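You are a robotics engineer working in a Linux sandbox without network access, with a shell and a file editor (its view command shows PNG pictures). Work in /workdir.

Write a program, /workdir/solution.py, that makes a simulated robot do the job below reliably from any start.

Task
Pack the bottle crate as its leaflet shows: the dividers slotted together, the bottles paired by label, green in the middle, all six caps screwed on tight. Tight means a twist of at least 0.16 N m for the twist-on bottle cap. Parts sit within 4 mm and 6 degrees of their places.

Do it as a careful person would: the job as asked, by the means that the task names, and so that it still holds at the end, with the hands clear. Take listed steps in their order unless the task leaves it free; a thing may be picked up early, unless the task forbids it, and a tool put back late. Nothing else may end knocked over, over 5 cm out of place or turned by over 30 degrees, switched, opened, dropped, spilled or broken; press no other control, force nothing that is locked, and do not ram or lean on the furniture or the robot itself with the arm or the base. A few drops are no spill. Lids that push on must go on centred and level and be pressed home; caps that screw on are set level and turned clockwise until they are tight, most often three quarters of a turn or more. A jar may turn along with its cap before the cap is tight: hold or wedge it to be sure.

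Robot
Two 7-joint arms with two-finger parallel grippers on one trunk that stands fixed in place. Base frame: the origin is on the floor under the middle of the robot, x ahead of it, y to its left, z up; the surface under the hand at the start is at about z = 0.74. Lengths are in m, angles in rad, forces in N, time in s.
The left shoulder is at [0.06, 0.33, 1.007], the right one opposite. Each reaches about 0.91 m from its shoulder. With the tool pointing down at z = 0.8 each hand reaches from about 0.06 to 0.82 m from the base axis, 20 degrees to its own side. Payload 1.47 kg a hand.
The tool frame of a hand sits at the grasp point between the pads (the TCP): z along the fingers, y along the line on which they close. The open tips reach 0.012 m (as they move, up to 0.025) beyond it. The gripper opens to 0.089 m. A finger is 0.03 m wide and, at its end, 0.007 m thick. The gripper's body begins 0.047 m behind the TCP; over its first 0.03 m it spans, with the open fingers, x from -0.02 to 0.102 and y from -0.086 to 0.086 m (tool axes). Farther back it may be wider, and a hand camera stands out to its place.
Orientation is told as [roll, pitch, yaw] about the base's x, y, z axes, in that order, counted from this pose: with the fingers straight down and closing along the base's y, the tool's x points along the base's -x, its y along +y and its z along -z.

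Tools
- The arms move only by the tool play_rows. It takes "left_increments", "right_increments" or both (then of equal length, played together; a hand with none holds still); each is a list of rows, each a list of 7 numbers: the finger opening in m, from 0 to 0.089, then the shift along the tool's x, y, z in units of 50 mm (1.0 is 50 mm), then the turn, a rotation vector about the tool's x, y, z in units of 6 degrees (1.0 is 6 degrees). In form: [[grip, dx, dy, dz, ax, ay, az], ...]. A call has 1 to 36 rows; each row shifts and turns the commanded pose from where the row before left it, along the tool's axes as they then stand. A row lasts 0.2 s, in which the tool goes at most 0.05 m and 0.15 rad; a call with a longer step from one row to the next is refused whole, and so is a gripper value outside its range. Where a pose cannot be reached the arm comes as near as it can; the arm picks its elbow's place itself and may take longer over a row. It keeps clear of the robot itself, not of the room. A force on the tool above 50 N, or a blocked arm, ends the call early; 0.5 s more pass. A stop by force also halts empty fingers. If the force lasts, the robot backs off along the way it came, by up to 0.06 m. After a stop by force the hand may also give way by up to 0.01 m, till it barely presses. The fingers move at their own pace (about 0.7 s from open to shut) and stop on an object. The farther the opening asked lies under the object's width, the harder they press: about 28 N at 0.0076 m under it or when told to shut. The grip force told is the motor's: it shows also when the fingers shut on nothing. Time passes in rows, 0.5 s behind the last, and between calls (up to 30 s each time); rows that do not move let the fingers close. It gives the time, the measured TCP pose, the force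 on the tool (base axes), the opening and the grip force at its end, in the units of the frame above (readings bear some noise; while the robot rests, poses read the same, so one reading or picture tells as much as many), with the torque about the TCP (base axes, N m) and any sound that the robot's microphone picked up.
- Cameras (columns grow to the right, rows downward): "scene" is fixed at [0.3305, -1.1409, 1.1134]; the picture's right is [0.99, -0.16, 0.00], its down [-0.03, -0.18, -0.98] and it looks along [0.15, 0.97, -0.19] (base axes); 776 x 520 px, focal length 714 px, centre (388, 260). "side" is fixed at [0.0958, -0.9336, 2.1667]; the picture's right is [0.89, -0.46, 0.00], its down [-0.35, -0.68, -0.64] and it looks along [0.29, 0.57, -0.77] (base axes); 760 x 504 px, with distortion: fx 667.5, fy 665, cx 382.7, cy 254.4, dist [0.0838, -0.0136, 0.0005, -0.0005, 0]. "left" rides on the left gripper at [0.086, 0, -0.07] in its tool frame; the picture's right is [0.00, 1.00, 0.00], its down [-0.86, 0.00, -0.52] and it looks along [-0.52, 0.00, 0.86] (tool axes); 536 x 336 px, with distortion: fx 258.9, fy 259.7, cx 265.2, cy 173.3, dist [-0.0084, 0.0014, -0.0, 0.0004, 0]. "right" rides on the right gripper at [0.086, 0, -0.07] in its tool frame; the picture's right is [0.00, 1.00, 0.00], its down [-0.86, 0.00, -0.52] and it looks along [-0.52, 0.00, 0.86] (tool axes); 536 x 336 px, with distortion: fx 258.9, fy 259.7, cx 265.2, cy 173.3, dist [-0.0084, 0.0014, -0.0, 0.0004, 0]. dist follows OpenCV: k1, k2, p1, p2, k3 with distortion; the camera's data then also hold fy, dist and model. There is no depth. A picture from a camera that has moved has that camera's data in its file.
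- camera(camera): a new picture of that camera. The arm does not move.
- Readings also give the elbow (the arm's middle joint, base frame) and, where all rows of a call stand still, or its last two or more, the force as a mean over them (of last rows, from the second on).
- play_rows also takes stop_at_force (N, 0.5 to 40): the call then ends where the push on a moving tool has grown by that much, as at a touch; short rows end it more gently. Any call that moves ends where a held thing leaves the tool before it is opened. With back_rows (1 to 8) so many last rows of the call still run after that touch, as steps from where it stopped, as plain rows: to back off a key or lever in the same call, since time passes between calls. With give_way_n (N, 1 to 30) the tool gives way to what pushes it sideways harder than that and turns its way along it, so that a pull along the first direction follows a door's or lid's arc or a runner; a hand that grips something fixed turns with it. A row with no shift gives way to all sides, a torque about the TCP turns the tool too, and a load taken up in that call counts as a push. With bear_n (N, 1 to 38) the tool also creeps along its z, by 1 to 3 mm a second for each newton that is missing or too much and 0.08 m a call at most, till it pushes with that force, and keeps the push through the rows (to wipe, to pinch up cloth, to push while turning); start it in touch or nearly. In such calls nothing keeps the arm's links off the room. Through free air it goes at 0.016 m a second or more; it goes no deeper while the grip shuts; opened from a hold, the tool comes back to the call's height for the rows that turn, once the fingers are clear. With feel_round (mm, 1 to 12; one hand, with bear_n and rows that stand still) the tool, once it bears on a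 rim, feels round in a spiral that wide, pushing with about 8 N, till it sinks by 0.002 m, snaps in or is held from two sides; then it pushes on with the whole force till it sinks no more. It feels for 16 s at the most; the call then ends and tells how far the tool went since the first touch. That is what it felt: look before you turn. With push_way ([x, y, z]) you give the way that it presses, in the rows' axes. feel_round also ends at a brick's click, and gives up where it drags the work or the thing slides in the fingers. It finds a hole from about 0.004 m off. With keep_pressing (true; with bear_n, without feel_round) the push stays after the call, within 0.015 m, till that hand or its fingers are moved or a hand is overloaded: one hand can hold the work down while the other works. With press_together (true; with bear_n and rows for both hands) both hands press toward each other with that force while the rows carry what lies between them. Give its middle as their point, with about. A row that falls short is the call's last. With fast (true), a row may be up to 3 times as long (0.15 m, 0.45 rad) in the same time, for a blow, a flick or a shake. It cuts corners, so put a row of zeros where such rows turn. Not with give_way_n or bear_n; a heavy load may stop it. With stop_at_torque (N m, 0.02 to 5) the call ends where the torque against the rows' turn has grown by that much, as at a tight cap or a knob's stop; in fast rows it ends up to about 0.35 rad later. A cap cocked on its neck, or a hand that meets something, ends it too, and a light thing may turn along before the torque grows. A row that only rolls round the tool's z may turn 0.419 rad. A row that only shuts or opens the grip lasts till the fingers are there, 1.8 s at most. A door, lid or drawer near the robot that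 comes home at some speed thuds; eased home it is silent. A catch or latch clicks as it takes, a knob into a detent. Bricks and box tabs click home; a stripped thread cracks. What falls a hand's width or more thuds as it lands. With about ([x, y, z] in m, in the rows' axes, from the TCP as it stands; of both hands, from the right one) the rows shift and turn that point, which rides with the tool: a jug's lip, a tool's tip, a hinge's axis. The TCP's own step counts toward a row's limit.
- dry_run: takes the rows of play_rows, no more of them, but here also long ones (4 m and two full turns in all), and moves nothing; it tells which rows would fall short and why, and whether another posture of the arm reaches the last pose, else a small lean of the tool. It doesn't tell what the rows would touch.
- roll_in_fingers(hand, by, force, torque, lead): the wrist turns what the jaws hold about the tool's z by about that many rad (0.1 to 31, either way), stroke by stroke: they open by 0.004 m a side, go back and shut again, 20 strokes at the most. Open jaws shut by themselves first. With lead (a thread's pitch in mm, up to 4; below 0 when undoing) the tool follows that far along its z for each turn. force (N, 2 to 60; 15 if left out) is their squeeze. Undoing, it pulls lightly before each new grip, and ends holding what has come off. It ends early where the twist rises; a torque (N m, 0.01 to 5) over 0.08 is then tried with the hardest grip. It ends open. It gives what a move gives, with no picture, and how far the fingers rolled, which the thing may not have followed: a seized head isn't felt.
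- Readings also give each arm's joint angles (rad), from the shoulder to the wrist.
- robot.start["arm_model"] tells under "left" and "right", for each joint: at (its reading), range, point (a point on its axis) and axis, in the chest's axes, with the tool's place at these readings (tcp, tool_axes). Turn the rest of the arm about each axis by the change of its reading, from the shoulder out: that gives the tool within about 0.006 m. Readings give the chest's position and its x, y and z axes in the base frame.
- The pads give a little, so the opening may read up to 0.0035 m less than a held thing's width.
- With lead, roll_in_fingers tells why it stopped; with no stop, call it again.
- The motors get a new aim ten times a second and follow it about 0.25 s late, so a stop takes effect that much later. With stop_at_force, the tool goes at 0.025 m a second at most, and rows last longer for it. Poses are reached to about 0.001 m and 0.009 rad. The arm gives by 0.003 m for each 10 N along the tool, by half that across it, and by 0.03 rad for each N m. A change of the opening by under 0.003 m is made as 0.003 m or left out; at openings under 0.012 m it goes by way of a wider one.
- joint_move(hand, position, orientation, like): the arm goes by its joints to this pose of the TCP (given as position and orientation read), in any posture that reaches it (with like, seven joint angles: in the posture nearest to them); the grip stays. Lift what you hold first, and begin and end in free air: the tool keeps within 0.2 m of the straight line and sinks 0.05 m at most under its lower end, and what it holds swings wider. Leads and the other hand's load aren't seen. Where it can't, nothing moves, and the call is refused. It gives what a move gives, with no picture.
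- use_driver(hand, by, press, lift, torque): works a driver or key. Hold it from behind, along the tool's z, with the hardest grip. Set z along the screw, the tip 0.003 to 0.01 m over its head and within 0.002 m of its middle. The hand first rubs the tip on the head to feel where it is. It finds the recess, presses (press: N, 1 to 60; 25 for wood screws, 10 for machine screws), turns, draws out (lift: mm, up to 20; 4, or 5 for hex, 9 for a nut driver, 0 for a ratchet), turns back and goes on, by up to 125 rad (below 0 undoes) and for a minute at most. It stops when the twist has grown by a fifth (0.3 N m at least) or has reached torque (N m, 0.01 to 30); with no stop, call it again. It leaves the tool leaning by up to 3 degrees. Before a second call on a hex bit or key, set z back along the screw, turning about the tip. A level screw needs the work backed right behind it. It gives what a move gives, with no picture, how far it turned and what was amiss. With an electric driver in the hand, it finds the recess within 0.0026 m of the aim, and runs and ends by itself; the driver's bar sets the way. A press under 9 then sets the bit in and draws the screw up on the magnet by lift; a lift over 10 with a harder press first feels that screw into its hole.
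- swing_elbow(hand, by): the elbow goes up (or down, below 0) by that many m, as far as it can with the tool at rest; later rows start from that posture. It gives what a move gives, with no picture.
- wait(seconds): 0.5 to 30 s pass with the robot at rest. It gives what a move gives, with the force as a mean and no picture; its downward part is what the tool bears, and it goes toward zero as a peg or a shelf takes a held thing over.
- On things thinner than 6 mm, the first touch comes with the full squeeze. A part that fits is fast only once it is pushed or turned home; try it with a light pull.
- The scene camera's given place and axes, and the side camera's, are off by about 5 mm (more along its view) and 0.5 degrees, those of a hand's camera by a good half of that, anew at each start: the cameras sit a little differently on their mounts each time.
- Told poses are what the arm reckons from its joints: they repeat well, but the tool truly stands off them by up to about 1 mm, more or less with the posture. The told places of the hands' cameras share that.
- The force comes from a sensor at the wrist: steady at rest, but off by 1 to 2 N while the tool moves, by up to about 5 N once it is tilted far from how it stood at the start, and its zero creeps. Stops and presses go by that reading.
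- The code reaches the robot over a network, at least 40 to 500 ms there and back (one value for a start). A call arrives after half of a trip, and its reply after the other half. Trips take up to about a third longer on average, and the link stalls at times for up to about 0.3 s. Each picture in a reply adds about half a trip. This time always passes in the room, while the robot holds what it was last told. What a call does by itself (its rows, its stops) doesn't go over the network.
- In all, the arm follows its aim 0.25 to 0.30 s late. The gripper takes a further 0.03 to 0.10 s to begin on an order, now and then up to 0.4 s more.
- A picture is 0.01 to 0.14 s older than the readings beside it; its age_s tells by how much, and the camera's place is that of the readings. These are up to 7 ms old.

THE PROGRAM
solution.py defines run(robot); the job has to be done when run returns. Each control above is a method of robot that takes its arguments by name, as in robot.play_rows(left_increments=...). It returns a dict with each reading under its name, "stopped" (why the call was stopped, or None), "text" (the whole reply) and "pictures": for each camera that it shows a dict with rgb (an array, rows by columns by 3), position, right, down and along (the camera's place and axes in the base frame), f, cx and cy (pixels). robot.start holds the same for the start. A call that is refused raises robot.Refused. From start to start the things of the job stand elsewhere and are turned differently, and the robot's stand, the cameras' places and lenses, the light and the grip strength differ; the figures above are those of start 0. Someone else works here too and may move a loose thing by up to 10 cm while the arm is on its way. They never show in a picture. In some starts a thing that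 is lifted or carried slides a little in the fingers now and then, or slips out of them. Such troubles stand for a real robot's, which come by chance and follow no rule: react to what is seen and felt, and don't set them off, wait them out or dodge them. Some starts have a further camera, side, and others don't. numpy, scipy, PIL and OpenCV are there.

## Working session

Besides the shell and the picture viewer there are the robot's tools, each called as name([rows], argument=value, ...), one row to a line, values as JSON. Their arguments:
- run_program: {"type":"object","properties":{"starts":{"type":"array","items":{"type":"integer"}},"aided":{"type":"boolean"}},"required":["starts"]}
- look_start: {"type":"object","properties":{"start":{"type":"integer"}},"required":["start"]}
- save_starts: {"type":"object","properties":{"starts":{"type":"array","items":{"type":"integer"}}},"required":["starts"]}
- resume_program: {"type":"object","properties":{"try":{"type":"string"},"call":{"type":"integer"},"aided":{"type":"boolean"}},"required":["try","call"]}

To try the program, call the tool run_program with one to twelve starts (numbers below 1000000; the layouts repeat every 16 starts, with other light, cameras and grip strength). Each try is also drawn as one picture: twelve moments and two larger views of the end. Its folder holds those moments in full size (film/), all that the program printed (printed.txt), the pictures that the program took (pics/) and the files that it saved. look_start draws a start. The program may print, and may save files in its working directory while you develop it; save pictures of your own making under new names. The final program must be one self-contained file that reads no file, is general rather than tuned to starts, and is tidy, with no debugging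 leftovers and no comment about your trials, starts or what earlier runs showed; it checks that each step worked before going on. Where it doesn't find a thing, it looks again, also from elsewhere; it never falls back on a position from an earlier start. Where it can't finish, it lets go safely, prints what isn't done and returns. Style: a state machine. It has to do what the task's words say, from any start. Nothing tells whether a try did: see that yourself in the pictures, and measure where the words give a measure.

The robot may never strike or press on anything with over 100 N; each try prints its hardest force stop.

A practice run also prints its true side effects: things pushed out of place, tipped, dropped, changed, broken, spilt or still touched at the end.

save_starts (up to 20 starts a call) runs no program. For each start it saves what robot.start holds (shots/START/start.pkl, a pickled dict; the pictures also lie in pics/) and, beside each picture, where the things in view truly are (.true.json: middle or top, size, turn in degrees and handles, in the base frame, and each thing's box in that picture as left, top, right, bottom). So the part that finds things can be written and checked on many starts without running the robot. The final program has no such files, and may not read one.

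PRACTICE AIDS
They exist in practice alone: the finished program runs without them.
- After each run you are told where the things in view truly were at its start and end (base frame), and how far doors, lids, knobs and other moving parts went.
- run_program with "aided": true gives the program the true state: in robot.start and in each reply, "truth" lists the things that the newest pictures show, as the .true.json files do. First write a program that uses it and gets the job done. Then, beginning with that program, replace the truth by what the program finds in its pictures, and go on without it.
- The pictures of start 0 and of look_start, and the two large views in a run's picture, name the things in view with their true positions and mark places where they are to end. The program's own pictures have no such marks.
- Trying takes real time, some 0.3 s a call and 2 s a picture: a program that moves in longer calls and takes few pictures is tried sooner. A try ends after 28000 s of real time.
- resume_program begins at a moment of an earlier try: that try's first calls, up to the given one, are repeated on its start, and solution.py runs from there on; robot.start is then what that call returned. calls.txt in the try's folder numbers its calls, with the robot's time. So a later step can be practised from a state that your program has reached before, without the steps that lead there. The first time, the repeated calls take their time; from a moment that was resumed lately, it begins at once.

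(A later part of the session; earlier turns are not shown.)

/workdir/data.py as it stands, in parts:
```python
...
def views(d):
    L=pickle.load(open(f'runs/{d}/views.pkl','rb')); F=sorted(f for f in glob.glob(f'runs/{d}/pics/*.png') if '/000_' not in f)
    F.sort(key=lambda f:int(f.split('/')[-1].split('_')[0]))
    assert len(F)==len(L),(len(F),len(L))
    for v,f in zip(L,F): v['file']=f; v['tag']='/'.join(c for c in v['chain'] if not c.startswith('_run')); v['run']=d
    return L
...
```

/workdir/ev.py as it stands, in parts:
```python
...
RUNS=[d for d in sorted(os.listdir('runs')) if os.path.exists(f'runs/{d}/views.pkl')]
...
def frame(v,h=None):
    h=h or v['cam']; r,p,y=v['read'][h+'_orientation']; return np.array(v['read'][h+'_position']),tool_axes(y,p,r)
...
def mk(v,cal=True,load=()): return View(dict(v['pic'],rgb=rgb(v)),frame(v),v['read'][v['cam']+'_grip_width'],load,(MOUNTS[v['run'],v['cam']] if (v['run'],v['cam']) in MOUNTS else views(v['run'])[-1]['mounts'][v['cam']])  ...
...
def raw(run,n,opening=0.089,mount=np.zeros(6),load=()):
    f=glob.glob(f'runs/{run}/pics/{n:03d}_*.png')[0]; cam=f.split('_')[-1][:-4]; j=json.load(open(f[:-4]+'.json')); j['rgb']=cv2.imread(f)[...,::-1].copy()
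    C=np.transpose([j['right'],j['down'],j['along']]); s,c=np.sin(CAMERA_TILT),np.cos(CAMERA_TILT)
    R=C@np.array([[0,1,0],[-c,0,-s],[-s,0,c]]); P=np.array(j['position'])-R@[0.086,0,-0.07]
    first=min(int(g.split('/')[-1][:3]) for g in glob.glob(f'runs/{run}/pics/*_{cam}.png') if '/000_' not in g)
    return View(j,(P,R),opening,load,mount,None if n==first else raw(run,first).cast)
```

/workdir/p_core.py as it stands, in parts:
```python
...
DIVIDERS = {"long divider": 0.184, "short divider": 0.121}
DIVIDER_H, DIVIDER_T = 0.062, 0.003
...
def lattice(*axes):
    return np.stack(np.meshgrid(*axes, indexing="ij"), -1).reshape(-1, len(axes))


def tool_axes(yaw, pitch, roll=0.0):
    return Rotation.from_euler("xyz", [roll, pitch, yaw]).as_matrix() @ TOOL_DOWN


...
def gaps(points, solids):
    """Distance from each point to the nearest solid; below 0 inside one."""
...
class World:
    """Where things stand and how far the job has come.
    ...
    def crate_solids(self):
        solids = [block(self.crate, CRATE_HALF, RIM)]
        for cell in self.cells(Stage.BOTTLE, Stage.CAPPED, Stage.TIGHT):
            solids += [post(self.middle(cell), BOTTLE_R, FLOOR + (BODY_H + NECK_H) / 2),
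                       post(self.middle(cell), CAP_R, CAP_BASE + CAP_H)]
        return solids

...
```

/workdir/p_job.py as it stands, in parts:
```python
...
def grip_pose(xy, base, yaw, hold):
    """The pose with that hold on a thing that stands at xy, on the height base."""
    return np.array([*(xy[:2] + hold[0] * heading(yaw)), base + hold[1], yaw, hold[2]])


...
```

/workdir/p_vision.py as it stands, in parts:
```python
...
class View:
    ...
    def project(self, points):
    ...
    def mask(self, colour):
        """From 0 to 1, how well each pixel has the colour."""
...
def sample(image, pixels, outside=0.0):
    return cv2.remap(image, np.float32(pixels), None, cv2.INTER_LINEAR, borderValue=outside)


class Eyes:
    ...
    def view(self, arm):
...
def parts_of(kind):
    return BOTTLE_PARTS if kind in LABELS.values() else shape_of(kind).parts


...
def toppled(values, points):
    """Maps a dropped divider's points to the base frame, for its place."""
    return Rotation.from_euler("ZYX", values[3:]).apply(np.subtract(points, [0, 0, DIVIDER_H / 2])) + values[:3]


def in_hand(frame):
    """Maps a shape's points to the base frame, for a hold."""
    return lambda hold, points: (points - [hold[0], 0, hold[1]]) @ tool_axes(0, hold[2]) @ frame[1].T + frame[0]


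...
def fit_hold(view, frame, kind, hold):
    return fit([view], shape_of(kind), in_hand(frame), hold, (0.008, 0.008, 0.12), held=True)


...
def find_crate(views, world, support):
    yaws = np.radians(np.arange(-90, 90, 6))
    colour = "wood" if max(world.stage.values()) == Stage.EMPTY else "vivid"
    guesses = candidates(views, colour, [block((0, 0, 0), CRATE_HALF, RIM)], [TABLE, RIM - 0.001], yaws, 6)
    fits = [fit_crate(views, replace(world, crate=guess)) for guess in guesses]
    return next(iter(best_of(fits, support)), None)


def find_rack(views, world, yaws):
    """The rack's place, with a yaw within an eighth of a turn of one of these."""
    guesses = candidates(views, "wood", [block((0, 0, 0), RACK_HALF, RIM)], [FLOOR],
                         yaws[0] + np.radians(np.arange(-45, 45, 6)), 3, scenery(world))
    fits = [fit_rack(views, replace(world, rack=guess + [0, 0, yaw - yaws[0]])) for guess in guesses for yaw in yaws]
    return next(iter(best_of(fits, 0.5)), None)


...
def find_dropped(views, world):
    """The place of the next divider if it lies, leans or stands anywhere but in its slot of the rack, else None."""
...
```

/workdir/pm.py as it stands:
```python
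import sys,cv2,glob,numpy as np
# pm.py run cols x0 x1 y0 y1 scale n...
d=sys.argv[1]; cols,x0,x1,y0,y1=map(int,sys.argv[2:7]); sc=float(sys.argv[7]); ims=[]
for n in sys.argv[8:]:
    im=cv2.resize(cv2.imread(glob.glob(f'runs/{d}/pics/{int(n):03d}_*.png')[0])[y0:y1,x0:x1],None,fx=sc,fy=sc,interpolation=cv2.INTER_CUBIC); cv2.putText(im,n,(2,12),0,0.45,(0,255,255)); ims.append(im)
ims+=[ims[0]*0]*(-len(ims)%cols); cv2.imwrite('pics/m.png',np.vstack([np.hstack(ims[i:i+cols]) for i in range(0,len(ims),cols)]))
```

View /workdir/runs/031_start4014/film.png

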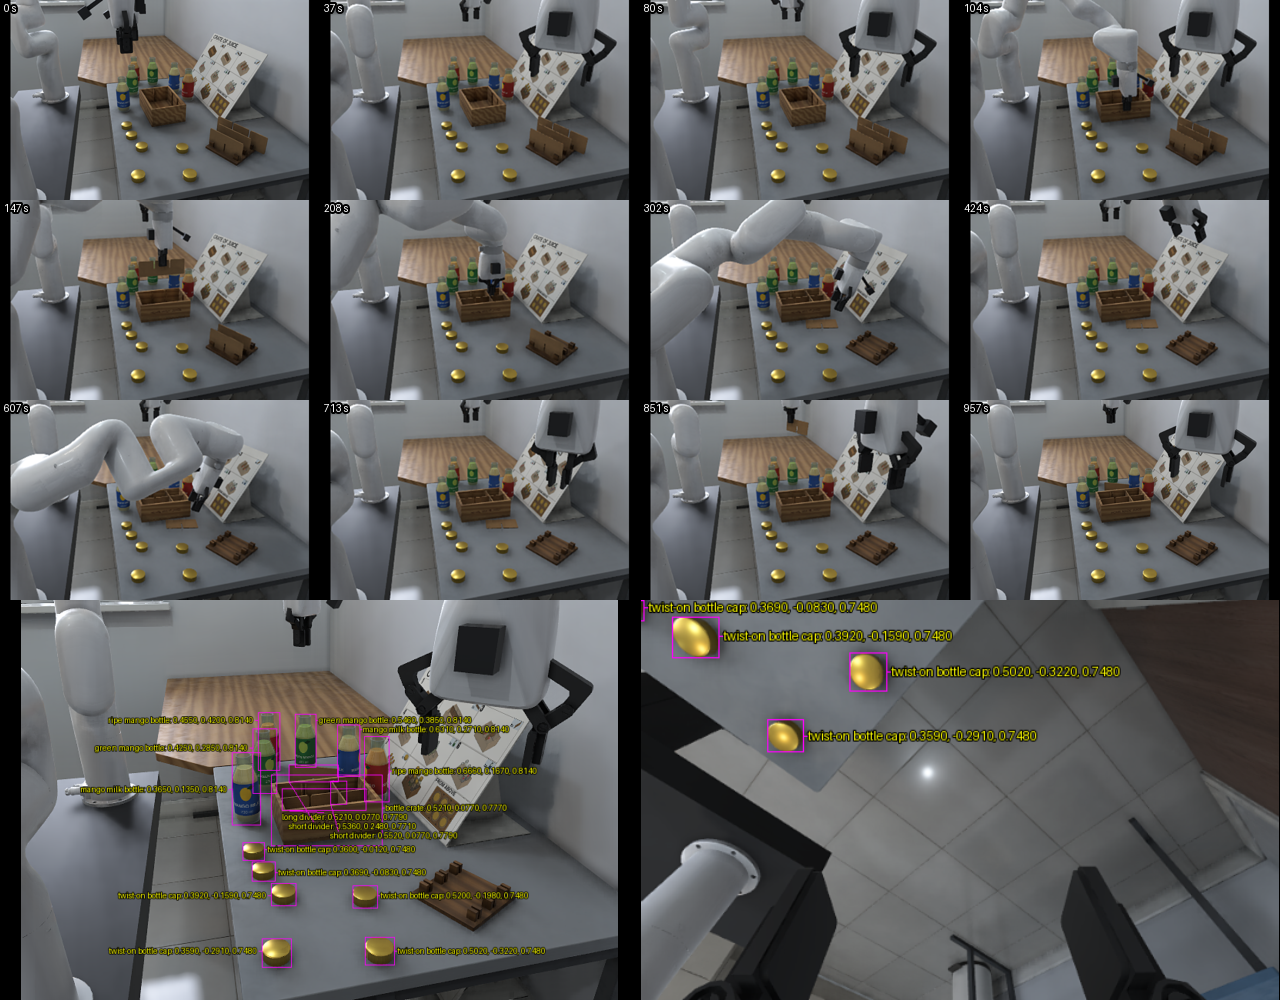

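View /workdir/runs/031_start4019/film.png

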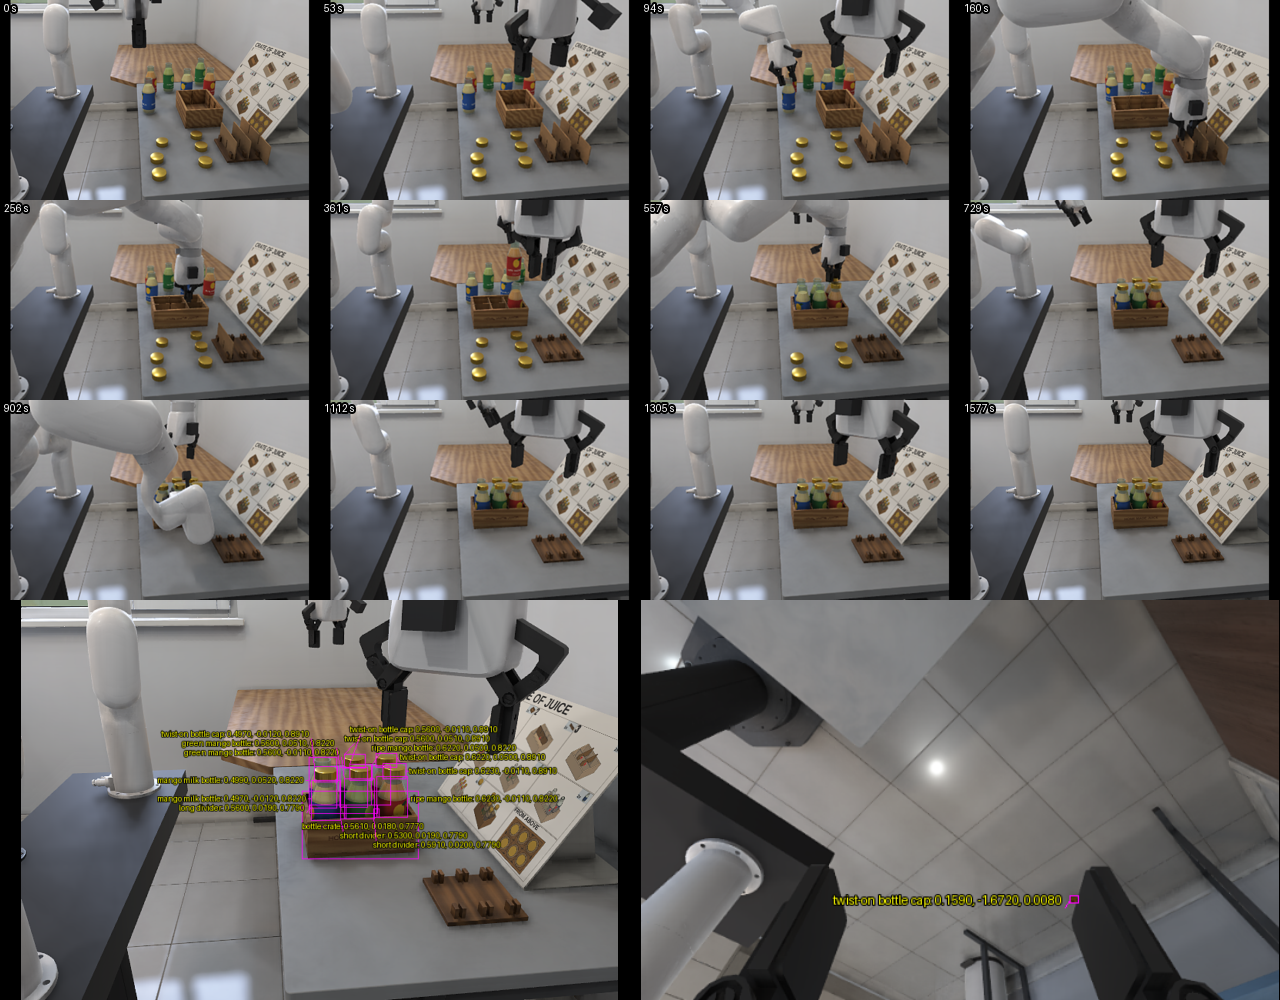

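```bash
cd /workdir; ls runs/031_start4014/pics/*.png | xargs -n1 basename | tr '\n' ' '
```

```text
000_left.png 000_right.png 000_scene.png 000_side.png 005_left.png 008_left.png 010_left.png 015_right.png 018_right.png 020_right.png 023_right.png 028_right.png 031_right.png 033_right.png 035_right.png 038_right.png 043_left.png 046_left.png 048_left.png 050_left.png 053_left.png 055_left.png 061_left.png 077_left.png 082_right.png 096_left.png 100_right.png 115_right.png 128_left.png 132_right.png 146_right.png 167_left.png 169_left.png 172_left.png 176_right.png 178_right.png 180_right.png 183_right.png 185_right.png 187_right.png 203_left.png 205_left.png 208_left.png 212_right.png 214_right.png 216_right.png 219_right.png 221_right.png 223_right.png 239_left.png 241_left.png 243_left.png 247_right.png 250_right.png 252_right.png 254_right.png 256_right.png 258_right.png 275_left.png 277_left.png 279_left.png 283_right.png 285_right.png 287_right.png 290_right.png 292_right.png 294_right.png 308_left.png 310_left.png 312_left.png 317_right.png 319_right.png 321_right.png 323_right.png 325_right.png 327_right.png 344_left.png 346_left.png 348_left.png 352_right.png 354_right.png 356_right.png 360_left.png 363_left.png 365_left.png 379_left.png 381_left.png 383_left.png 387_right.png 389_right.png 391_right.png 393_right.png 395_right.png 397_right.png 423_right.png 429_left.png 431_left.png 433_left.png 437_right.png 439_right.png 441_right.png 447_right.png 451_left.png 460_right.png 466_left.png 469_left.png 471_left.png 475_right.png 477_right.png 479_right.png 484_right.png 
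```

```bash
cd /workdir; export OMP_NUM_THREADS=1; python pm.py 031_start4014 3 0 536 0 336 0.9 183 185 187 423 447 460; sed -n '183,202p;395,424p' runs/031_start4014/calls.txt | tr '\n' ';'
```

```text
183 363.3 s play_rows;184 363.4 s camera;185 365.9 s play_rows;186 366.0 s camera;187 375.9 s play_rows;188 376.8 s play_rows;189 377.7 s play_rows;190 381.5 s play_rows;191 385.3 s play_rows;192 388.7 s joint_move;193 393.2 s play_rows;194 394.1 s play_rows;195 397.0 s play_rows;196 398.2 s play_rows;197 402.1 s play_rows;198 403.9 s joint_move;199 407.0 s play_rows;200 407.2 s camera;201 410.2 s play_rows;202 410.3 s camera;395 859.5 s camera;396 862.5 s play_rows;397 864.2 s joint_move;398 867.9 s play_rows;399 868.0 s camera;400 869.0 s play_rows;401 871.0 s play_rows;402 871.9 s play_rows;403 872.8 s play_rows;404 874.5 s play_rows;405 875.5 s play_rows;406 879.5 s play_rows;407 882.6 s play_rows;408 882.8 s camera;409 885.8 s play_rows;410 887.6 s joint_move;411 890.6 s play_rows;412 892.4 s joint_move;413 894.9 s play_rows;414 895.0 s camera;415 898.0 s play_rows;416 898.2 s camera;417 901.2 s play_rows;418 901.4 s camera;419 904.5 s play_rows;420 906.7 s joint_move;421 909.6 s play_rows;422 909.8 s camera;423 912.5 s play_rows;424 912.7 s camera;
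```

View /workdir/pics/m.png

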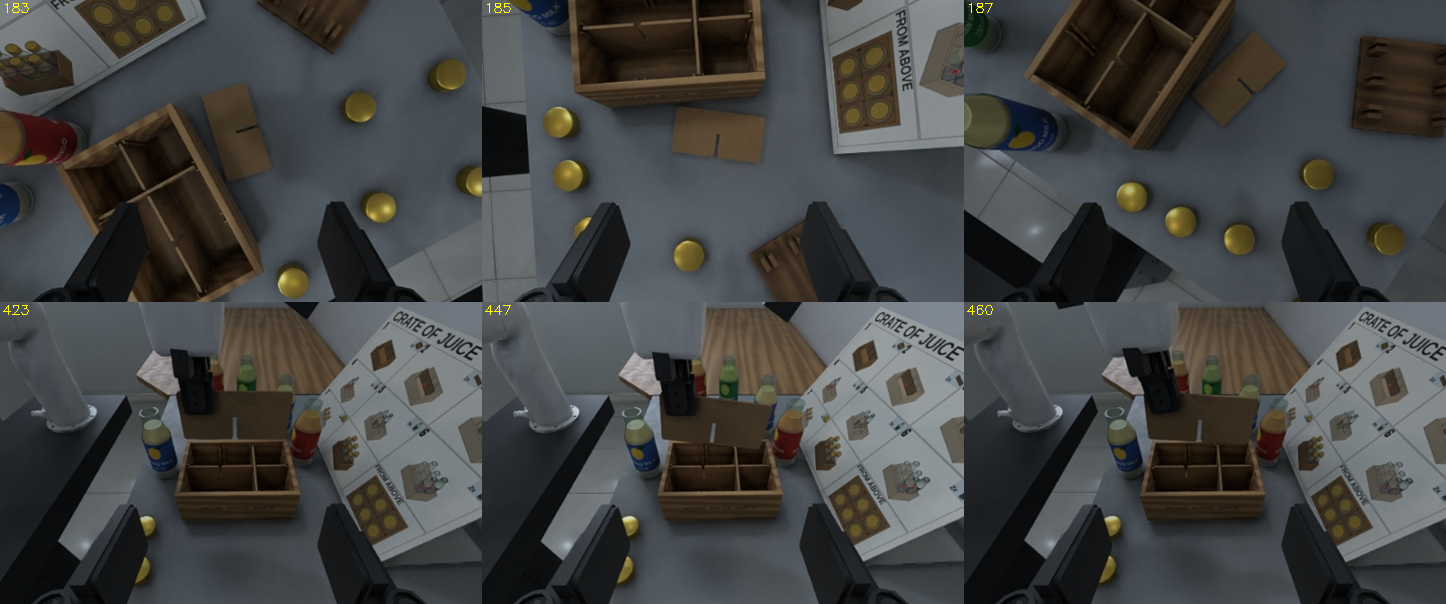

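```bash
cd /workdir; export OMP_NUM_THREADS=1; cat prep_div.py; cat p_dev.py; cat dv.sh; cat build.sh; cat > t3.py <<'E'
from ev import *
r='031_start4014'
vs=[raw(r,n) for n in (176,178,180,183,185,187)]
w=World(fitted=2,racked=[]); w.crate=find_crate(vs,w,0.3); w.rack=find_rack(vs,w,np.arange(4)*np.pi/2); print(w.crate,w.rack)
d=find_dropped(vs[3:],w); print(np.round(d,3).tolist())
print('gap to crate mm',1000*gaps(toppled(d,parts_of('short divider')[0]),w.crate_solids()).min())
for n in (423,447,460):
    v=raw(r,n); px=np.float32([[[300,120],[300,90]]]); print(n,'wood mask on board / behind it',sample(v.mask('wood'),px))
E
python t3.py
```

```text
def PREP(j):
    fd=j.fit_divider; done=[]
    def fit_divider():
        w=j.world; a=j.right
        if w.fitted in done or not a.load: return fd()
        done.append(w.fitted); rng=np.random.default_rng(int(w.crate[0]*1e7)+w.fitted)
        kind=int(rng.integers(2)); print('DROP kind',kind)
        if kind==0:
            p=a.at(z=rng.uniform(.86,.98)); p[:2]+=rng.uniform(-.012,.012,2); a.move(raised(a.pose,.01),p)
        else:
            s=rng.uniform(.05,.55); p=a.at(a.pose[:2]+s*(np.array([.52,0])-a.pose[:2]),.985); p[3]=np.clip(p[3]+rng.uniform(-.9,.9),*a.yaw_range(p)); a.travel(p)
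        a.jaws(.03); a.load=None; a.adopt()
        return State.RECOVER
    j.fit_divider=fit_divider
    d=j.decide
    def decide():
        w=j.world
        pass
        s=d()
        return State.GIVE_UP if s is State.TIGHTEN_CAP or j.setbacks()>5 or s is State.TAKE_BOTTLE and not CAPS else s
    j.decide=decide
CAPS=False


# ---- development logging
import pickle, inspect, copy, time
class Spy:
    def __init__(s,robot):
        s.r=robot; s.start=robot.start; s.Refused=robot.Refused; s.n=0; s.last=robot.start; s.job=None; s.log=[]; s.t0=time.time()
    def chain(s): return [f.function for f in inspect.stack(0)[2:] if f.function not in('run','_run_module_as_main','_run_code','<module>','<lambda>','<listcomp>','play','view','main','call')][:5][::-1]
    def camera(s,camera):
        r=s.r.camera(camera=camera); s.n+=1; j=s.job; w=j.world
        p=dict(r['pictures'][camera]); p.pop('rgb')
        s.log.append(dict(n=s.n,cam=camera,chain=s.chain(),pic=p,truth=r.get('truth'),read={k:v for k,v in s.last.items() if k not in('pictures','text','truth','arm_model')},
            world=dict(crate=w.crate,rack=w.rack,racked=list(w.racked),fitted=w.fitted,loose=[(t.kind,t.xy) for t in w.loose],stage={k:int(v) for k,v in w.stage.items()}),
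            carried=j.left.load or j.right.load,loads={a.name:(a.load,a.hold) for a in j.arms},mounts=dict(j.eyes.mounts)))
        pickle.dump(s.log,open('views.pkl','wb'))
        extra=''
        if r.get('truth') and s.last[camera+'_grasp_force']>5:
            P,R=getattr(j,camera).frame()
            t=min(r['truth'],key=lambda t:np.linalg.norm(t['centre']-P)); extra=f"held? {t['name']} {np.round((t['centre']-P)@R*1000,1)} tilt {t['tilt']}"
        print(s.n,'PIC',camera,'/'.join(s.chain()),extra)
        return r
    def __getattr__(s,name):
        def call(**k):
            s.n+=1; r=getattr(s.r,name)(**k); s.last=r
            h=k.get('hand') or ('left' if 'left_increments' in k else 'right')
            txt=' | '.join(l for l in r['text'].split('\n') if not l.startswith(('left_','right_','chest','clock')) and 'joints allow' not in l)
            txt=txt.replace("the force on the tool changed by as much as was asked; the commanded pose now lies on the row's line, as far along as the tool got",'TOUCH')
            print(s.n,'%.0f'%r['clock'],'/'.join(s.chain()),h[0].upper(),r[h+'_position'],np.round(np.degrees(r[h+'_orientation'])).astype(int).tolist(),'F',r[h+'_ft_force'],'T',r[h+'_torque'],'w',r[h+'_grip_width'],r[h+'_grasp_force'],'q',np.round(r[h+'_joint angles'],1).tolist(),txt[:260])
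            return r
        return call
def _truth_err(j,spy,values):
    T=spy.log[-1]['truth']
    if not T or values[0]<0.2: return ''
    t=min(T,key=lambda t:dist(t['centre'],values)); return f"{t['name']} err {np.round((values[:2]-t['centre'][:2])*1e3,1)}"
def run(robot):
    _req=Fit.require
    def req(s,support,what):
        print('   FIT',what,np.round(s.values,4),'sup %.2f doubt %.2f'%(s.support,s.doubt[:2].max()*1e3),_truth_err(spy.job,spy,s.values)); return _req(s,support,what)
    Fit.require=req
    spy=Spy(robot); spy.job=Job(spy)
    if 'PREP' in globals(): PREP(spy.job)
    spy.job.run()
    print(' '*2200+'troubles',dict(spy.job.troubles),'calls',spy.n,'pics',len(spy.log),'clock',spy.last['clock'],'real %.0f'%(time.time()-spy.t0))
for r in runs/$1_*; do echo "== ${r##*start}: $(sed '/^SKIP_DIV/q' $r/printed.txt | grep -E '^[A-Z_]+: |^DROP|pick_divider_up/jaws|pass_divider/jaws|put_down/stand_divider/let_go/jaws|divider in the fingers \[' | sed -E 's/^([0-9]+) [0-9]+ [a-z_\/]*(pass|up)[a-z_]*\/jaws ([LR]).* w ([0-9.]+) .*/\1 \2 \3 \4/; s/PICK_DIVIDER_UP/P/; s/TAKE_DIVIDER/T/; s/FIT_DIVIDER/F/; s/the //g; s/ *FIT (dropped|long|short) divider//; s/ doubt.*//; s/  +/ /g; s/(\.[0-9]{3})[0-9]/\1/g; s/ something on their way down//' | cut -c1-56 | uniq | tr '\n' '|')"; done
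#!/bin/bash
# build.sh truth|dev|final
case $1 in
truth) cat p_core.py p_truth.py p_job.py p_dev.py $2 > solution.py;;
dev) cat p_core.py p_vision.py p_job.py p_dev.py $2 > solution.py;;
final) cat p_core.py p_vision.py p_job.py > solution.py;;
esac
python3 -c "import solution"
[0.52 0.08 0.01] [ 0.68 -0.23  0.49]
[0.567, -0.037, 0.74, 2.947, -0.011, 1.605]
gap to crate mm 3.600630545716188
423 wood mask on board / behind it [[1. 1.]]
447 wood mask on board / behind it [[1. 1.]]
460 wood mask on board / behind it [[1. 1.]]
```

```bash
cd /workdir; grep -H -E "left the tool|left the fingers|has slid" runs/*/printed.txt | grep -v -E "runs/0(18|26|27|28|29)" | sed -e 's/printed.txt://' -e 's/; the commanded.*//' -e 's/runs.//' | cut -c1-120
```

```text
007_start4/turn 295.8 r [0.5021, -0.0916, 0.9213] [0.001, 0.0, -0.434] F [-0.9, 0.4, 2.2] T [-0.1, -0.04, 0.0] w 0.0195 
007_start4/turn 300.0 r [0.5017, -0.0925, 0.9216] [0.004, 0.002, -0.747] F [-0.1, 0.6, 0.8] T [-0.11, -0.01, -0.01] w 0.
007_start4/turn 303.4 r [0.5018, -0.093, 0.9216] [0.016, 0.012, -1.014] F [-0.9, 0.8, 2.3] T [-0.14, 0.02, 0.0] w 0.0203
008_start4/turn 256.7 r [0.4442, -0.0893, 0.9251] [-0.009, -0.005, 2.355] F [-0.9, 0.0, 1.6] T [-0.07, -0.04, -0.02] w 0
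008_start4/turn 261.1 r [0.4491, -0.0879, 0.9248] [-0.021, -0.007, 2.042] F [-0.8, 0.6, 2.2] T [-0.18, -0.01, -0.02] w 0
008_start4/turn 263.4 r [0.4538, -0.0865, 0.9252] [-0.028, -0.007, 1.885] F [-1.2, 0.0, 3.5] T [-0.16, 0.0, 0.0] w 0.014
010_start4/ F [0.3 0.4 0.7] T [-0.01 -0.01 -0.01] twist -0.01 lean 0.4 [0.44, 0.033, 0.822] -179.0 0 rel 357.0 stopped i
013_start7/223 343 place_bottle/home_in/travel/move L [0.7717, 0.5094, 0.9996] [0, 25, -166] F [0.3, 0.1, -0.5] T [-0.01
013_start7/PLACE_BOTTLE: stopped in row 4 (left hand): the held thing left the tool
014_start12/141 257 place_bottle/home_in/travel/move L [0.5533, 0.3481, 1.0246] [0, 20, 147] F [0.0, 0.1, 0.3] T [-0.02,
014_start12/PLACE_BOTTLE: stopped in row 4 (left hand): the held thing left the tool
014_start12/343 589 start_cap/travel/move R [0.5232, -0.1621, 0.9639] [0, 0, -169] F [-0.7, -0.2, 0.4] T [0.03, -0.1, 0.
014_start12/START_CAP: stopped in row 16 (right hand): the held thing left the tool
014_start8/384 715 start_cap/travel/move R [0.51, -0.1745, 0.9721] [0, 0, -126] F [-0.6, -0.6, 0.5] T [0.08, -0.08, 0.01
014_start8/START_CAP: stopped in row 22 (right hand): the held thing left the tool
014_start8/539 957 put_down/stand/travel/move R [0.5131, -0.2843, 0.9828] [1, 6, -178] F [-0.1, -0.1, 0.3] T [-0.02, -0.
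014_start8/PUT_DOWN: stopped in row 5 (right hand): the held thing left the tool
017_start113/199 390 place_bottle/home_in/travel/move L [0.6482, 0.35, 1.0554] [0, 20, -178] F [-0.3, 0.1, 0.0] T [0.0, 
017_start113/PLACE_BOTTLE: stopped in row 4 (left hand): the held thing left the tool
017_start12/135 245 fit_divider/divider_seated/move R [0.539, -0.0296, 0.8639] [0, 0, -90] F [-0.1, 0.0, 0.1] T [-0.01, 
017_start12/FIT_DIVIDER: stopped in row 1 (right hand): the held thing left the tool
017_start12/141 258 recover/divider_seated/move R [0.5398, -0.0294, 0.8648] [0, 0, -90] F [-0.2, 0.6, 0.2] T [-0.08, -0.
017_start12/RECOVER: stopped in row 1 (right hand): the held thing left the tool
017_start130/147 331 fit_divider/divider_seated/move R [0.6016, 0.0293, 0.8631] [0, 0, 90] F [-0.4, 0.1, -0.9] T [0.0, -
017_start130/FIT_DIVIDER: stopped in row 1 (right hand): the held thing left the tool
017_start130/153 348 recover/divider_seated/move R [0.6024, -0.0266, 0.8629] [0, 0, -90] F [0.3, -0.2, -1.0] T [0.04, 0.
017_start130/RECOVER: stopped in row 1 (right hand): the held thing left the tool
017_start130/394 851 start_cap/travel/move R [0.5093, -0.1602, 0.9736] [0, 0, -109] F [0.2, -0.1, -0.1] T [0.02, 0.01, 0
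017_start130/START_CAP: stopped in row 23 (right hand): the held thing left the tool
017_start147/155 306 fit_divider/divider_seated/move R [0.5333, -0.0089, 0.8635] [0, 0, -90] F [0.1, 0.1, 0.3] T [-0.03,
017_start147/FIT_DIVIDER: stopped in row 1 (right hand): the held thing left the tool
017_start166/56 102 set_crate/shift/stand/travel/move R [0.4147, 0.0827, 0.9161] [0, 0, -135] F [0.4, 0.1, -0.3] T [-0.0
017_start166/SET_CRATE: stopped in row 5 (right hand): the held thing left the tool
017_start166/165 302 fit_divider/divider_seated/move R [0.5316, -0.0123, 0.8649] [0, 0, -91] F [0.0, 0.2, -0.2] T [-0.02
017_start166/FIT_DIVIDER: stopped in row 1 (right hand): the held thing left the tool
017_start166/285 492 place_bottle/home_in/travel/move L [0.582, 0.3176, 1.0247] [0, 20, 179] F [-0.1, -0.7, 0.0] T [0.11
017_start166/PLACE_BOTTLE: stopped in row 4 (left hand): the held thing left the tool
017_start185/381 745 put_down/stand/travel/move R [0.4905, -0.1984, 0.9384] [0, 0, -178] F [0.3, 0.4, -0.8] T [-0.02, 0.
017_start185/PUT_DOWN: stopped in row 11 (right hand): the held thing left the tool
017_start219/178 370 fit_divider/divider_seated/move R [0.505, 0.0176, 0.8639] [0, 0, -90] F [-0.3, 0.1, 0.1] T [-0.03, 
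017_start219/FIT_DIVIDER: stopped in row 1 (right hand): the held thing left the tool
017_start237/150 256 fit_divider/divider_seated/move R [0.5109, -0.0156, 0.8634] [0, 0, 90] F [0.2, -0.1, -0.2] T [0.0, 
017_start237/FIT_DIVIDER: stopped in row 1 (right hand): the held thing left the tool
017_start237/156 272 recover/divider_seated/move R [0.5108, -0.0155, 0.8643] [0, 0, 90] F [-0.1, -0.2, 0.0] T [0.03, -0.
017_start237/RECOVER: stopped in row 1 (right hand): the held thing left the tool
017_start255/54 102 set_crate/shift/stand/travel/move R [0.5194, -0.2083, 0.9359] [0, 0, -2] F [-0.2, 0.3, 0.0] T [-0.04
017_start255/SET_CRATE: stopped in row 14 (right hand): the held thing left the tool
017_start7/113 196 fit_divider/divider_seated/move R [0.5475, 0.028, 0.8615] [0, 0, -163] F [-0.1, -0.2, -0.4] T [0.01, 
017_start7/FIT_DIVIDER: stopped in row 1 (right hand): the held thing left the tool
017_start7/161 285 fit_divider/divider_seated/move R [0.5716, 0.0642, 0.8652] [0, 0, 107] F [0.4, -0.1, 0.1] T [0.0, 0.0
017_start7/FIT_DIVIDER: stopped in row 1 (right hand): the held thing left the tool
017_start7/386 664 start_cap/travel/move R [0.5611, -0.1436, 0.9611] [0, 0, 180] F [-0.5, 0.4, -0.1] T [-0.04, -0.08, 0.
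017_start7/START_CAP: stopped in row 14 (right hand): the held thing left the tool
017_start7/532 934 start_cap/travel/move R [0.4696, -0.1725, 0.9655] [0, 0, -85] F [-0.7, 0.7, -0.2] T [-0.1, -0.09, 0.0
017_start7/START_CAP: stopped in row 12 (right hand): the held thing left the tool
017_start8/55 106 set_crate/shift/stand/move R [0.5059, -0.2143, 0.8189] [0, 0, -97] F [0.2, -0.2, -0.1] T [0.04, 0.04, 
017_start8/SET_CRATE: stopped in row 25 (right hand): the held thing left the tool
017_start8/173 336 fit_divider/divider_seated/move R [0.5389, -0.0281, 0.8649] [0, 0, -90] F [0.2, -0.3, 0.0] T [0.04, 0
017_start8/FIT_DIVIDER: stopped in row 1 (right hand): the held thing left the tool
019_start439/280 556 place_bottle/home_in/travel/move L [0.8382, 0.4103, 1.0254] [0, 35, -174] F [0.5, 0.4, -0.5] T [-0.
019_start439/PLACE_BOTTLE: stopped in row 4 (left hand): the held thing left the tool
019_start514/130 238 fit_divider/stand_divider/see_hold/travel/move R [0.6947, -0.2252, 0.9803] [0, 0, -96] F [0.0, 0.1,
019_start514/FIT_DIVIDER: stopped in row 6 (right hand): the held thing left the tool
019_start514/215 388 place_bottle/home_in/travel/move L [0.5541, 0.4109, 1.0143] [0, 20, 154] F [-0.2, 0.1, 0.8] T [-0.0
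019_start514/PLACE_BOTTLE: stopped in row 3 (left hand): the held thing left the tool
019_start514/START_CAP: the cap has slid in the fingers
020_start404/START_CAP: the cap has slid in the fingers
021_start612/91 193 take_divider/move R [0.6053, -0.3264, 0.8451] [0, 0, -88] F [0.2, -0.4, 0.3] T [0.07, 0.04, 0.0] w 0
021_start612/TAKE_DIVIDER: stopped in row 3 (right hand): the held thing left the tool
021_start617/TAKE_BOTTLE: the green bottle has left the fingers
021_start669/210 369 place_bottle/home_in/travel/move L [0.8265, 0.2161, 1.043] [0, 30, 154] F [0.3, 0.4, -0.4] T [-0.09
021_start669/PLACE_BOTTLE: stopped in row 4 (left hand): the held thing left the tool
023_start1002/275 551 place_bottle/home_in/travel/move L [0.5474, 0.214, 1.0629] [0, 20, 153] F [-0.1, 0.3, 0.0] T [-0.0
023_start1002/PLACE_BOTTLE: stopped in row 7 (left hand): the held thing left the tool
023_start1013/118 215 fit_divider/stand_divider/see_hold/travel/move R [0.5536, -0.1248, 0.9885] [0, 0, 140] F [0.3, 0.0
023_start1013/FIT_DIVIDER: stopped in row 10 (right hand): the held thing left the tool
023_start3/92 196 take_divider/move R [0.7513, -0.2071, 0.8439] [0, 0, -89] F [-0.1, 0.4, -0.5] T [-0.06, -0.03, -0.01] 
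023_start3/TAKE_DIVIDER: stopped in row 3 (right hand): the held thing left the tool
023_start6/54 102 set_crate/shift/stand/travel/move R [0.4177, 0.1124, 0.9505] [0, 0, -123] F [0.5, 0.8, -0.3] T [-0.13,
023_start6/SET_CRATE: stopped in row 8 (right hand): the held thing left the tool
023_start6/TAKE_BOTTLE: the green bottle has left the fingers
023_start6/START_CAP: the cap has slid in the fingers
023_start6/START_CAP: the cap has slid in the fingers
024_start2001/START_CAP: the cap has slid in the fingers
024_start2002/SET_CRATE: the cap has left the fingers
024_start2002/FIT_DIVIDER: stopped in row 6 (right hand): the held thing left the tool
024_start2007/START_CAP: the cap has slid in the fingers
030_start3006/START_CAP: the cap has slid in the fingers
030_start3012/START_CAP: stopped in row 12 (right hand): the held thing left the tool
031_start4014/FIT_DIVIDER: stopped in row 13 (right hand): the held thing left the tool
031_start4016/PLACE_BOTTLE: stopped in row 4 (left hand): the held thing left the tool
031_start4017/PLACE_BOTTLE: stopped in row 3 (left hand): the held thing left the tool
031_start4019/START_CAP: stopped in row 16 (right hand): the held thing left the tool
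```

```bash
cd /workdir; export OMP_NUM_THREADS=1; cat > t4.py <<'E'
from ev import *
def learn(view,points):
    colour=np.median(sample(view.rgb,view.project(points)[None])[0],0)
    off=np.linalg.norm(np.log((view.rgb+8)/(colour+8)),axis=2)
    view.masks['wood']=np.float32(np.clip(2-off/TOL,0,1))
def best(v,fr,kind,hold):
    return max((fit_hold(v,fr,kind,hold+c) for c in lattice([0],[0,-0.016],[0,-0.2,0.2,-0.4,0.4])),key=lambda o:o.support)
def show(f): return '%6.1f %5.1f %5.2f s%.2f'%(f.values[0]*1e3,f.values[1]*1e3,f.values[2],f.support)
cases=[]
r='031_start4014'
for n in (423,447):
    hold=np.array([0.038,DIVIDER_H+.002,0]); p=grip_pose(np.array([.52,0]),.936,np.pi,hold)
    cases.append((f'4014 {n}',lambda n=n:raw(r,n),(p[:3],tool_axes(*p[3:])),'short divider',hold))
k=0
for run in RUNS:
    if run[:3] not in ('028','026','023','022'): continue
    for v in views(run):
        if 'see_hold' in v['chain'] and v['carried'] in DIVIDERS:
            h='left' if v['cam']=='right' else 'right'; k+=1
            if h=='left' or k%9==0: cases.append((f"{run} {v['n']} {h}",lambda v=v:mk(v),frame(v,h),v['carried'],v['loads'][h][1]))
for name,mkv,fr,kind,hold in cases:
    out=[show(best(mkv(),fr,kind,hold))]
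    for TOL in (0.2,0.3):
        v=mkv(); learn(v,in_hand(fr)(hold,lattice(np.linspace(-.04,.04,9),[0],[.015,.025,.035]))); out.append(show(best(v,fr,kind,hold)))
    print(name,' | '.join(out))
E
python t4.py
```

```text
Traceback (most recent call last):
  File "/workdir/t4.py", line 12, in <module>
    hold=np.array([0.038,DIVIDER_H+.002,0]); p=grip_pose(np.array([.52,0]),.936,np.pi,hold)
                                               ^^^^^^^^^
NameError: name 'grip_pose' is not defined
```

```bash
cd /workdir; export OMP_NUM_THREADS=1; sed -i "1a exec(open('p_job.py').read())" t4.py; python t4.py 2>&1 | tail -40
```

```text
4014 423   34.4  65.1  0.01 s0.40 |   34.3  64.8  0.01 s0.71 |   34.2  64.8  0.01 s0.72
4014 447   35.3  69.3  0.14 s0.45 |   35.4  68.6  0.15 s0.74 |   35.3  68.7  0.14 s0.71
023_start1011 140 right   28.1  63.8 -0.01 s0.75 |   28.0  63.8 -0.01 s0.73 |   28.2  63.5 -0.00 s0.74
023_start1015 150 right   27.9  61.8  0.01 s0.82 |   28.0  61.5  0.02 s0.57 |   28.0  61.5  0.02 s0.58
023_start2 162 right   27.1  60.6  0.00 s0.72 |   27.1  60.5  0.01 s0.71 |   27.2  60.5  0.00 s0.65
023_start6 151 right   29.1  63.2  0.00 s0.70 |   29.2  62.5  0.01 s0.63 |   29.3  62.6  0.01 s0.69
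026_start5 122 left   56.9  65.5 -0.01 s0.58 |   56.9  65.2 -0.00 s0.76 |   57.0  65.3 -0.00 s0.75
028_start0 177 left  -37.1  62.5  0.02 s0.80 |  -37.2  62.4  0.01 s0.84 |  -37.1  62.4  0.01 s0.82
028_start13 198 right  -83.2  63.4  0.00 s0.77 |  -83.2  63.4  0.00 s0.79 |  -83.2  63.4  0.00 s0.79
028_start4 159 left   37.8  64.9 -0.00 s0.67 |   38.0  64.9  0.00 s0.83 |   38.0  65.0 -0.00 s0.82
028_start4 315 left  -37.1  65.8 -0.00 s0.69 |  -36.8  66.0 -0.00 s0.79 |  -37.1  65.7 -0.01 s0.77
028_start9 172 left  -39.7  64.3 -0.01 s0.61 |  -39.7  64.3 -0.01 s0.80 |  -39.7  64.2 -0.01 s0.77
```

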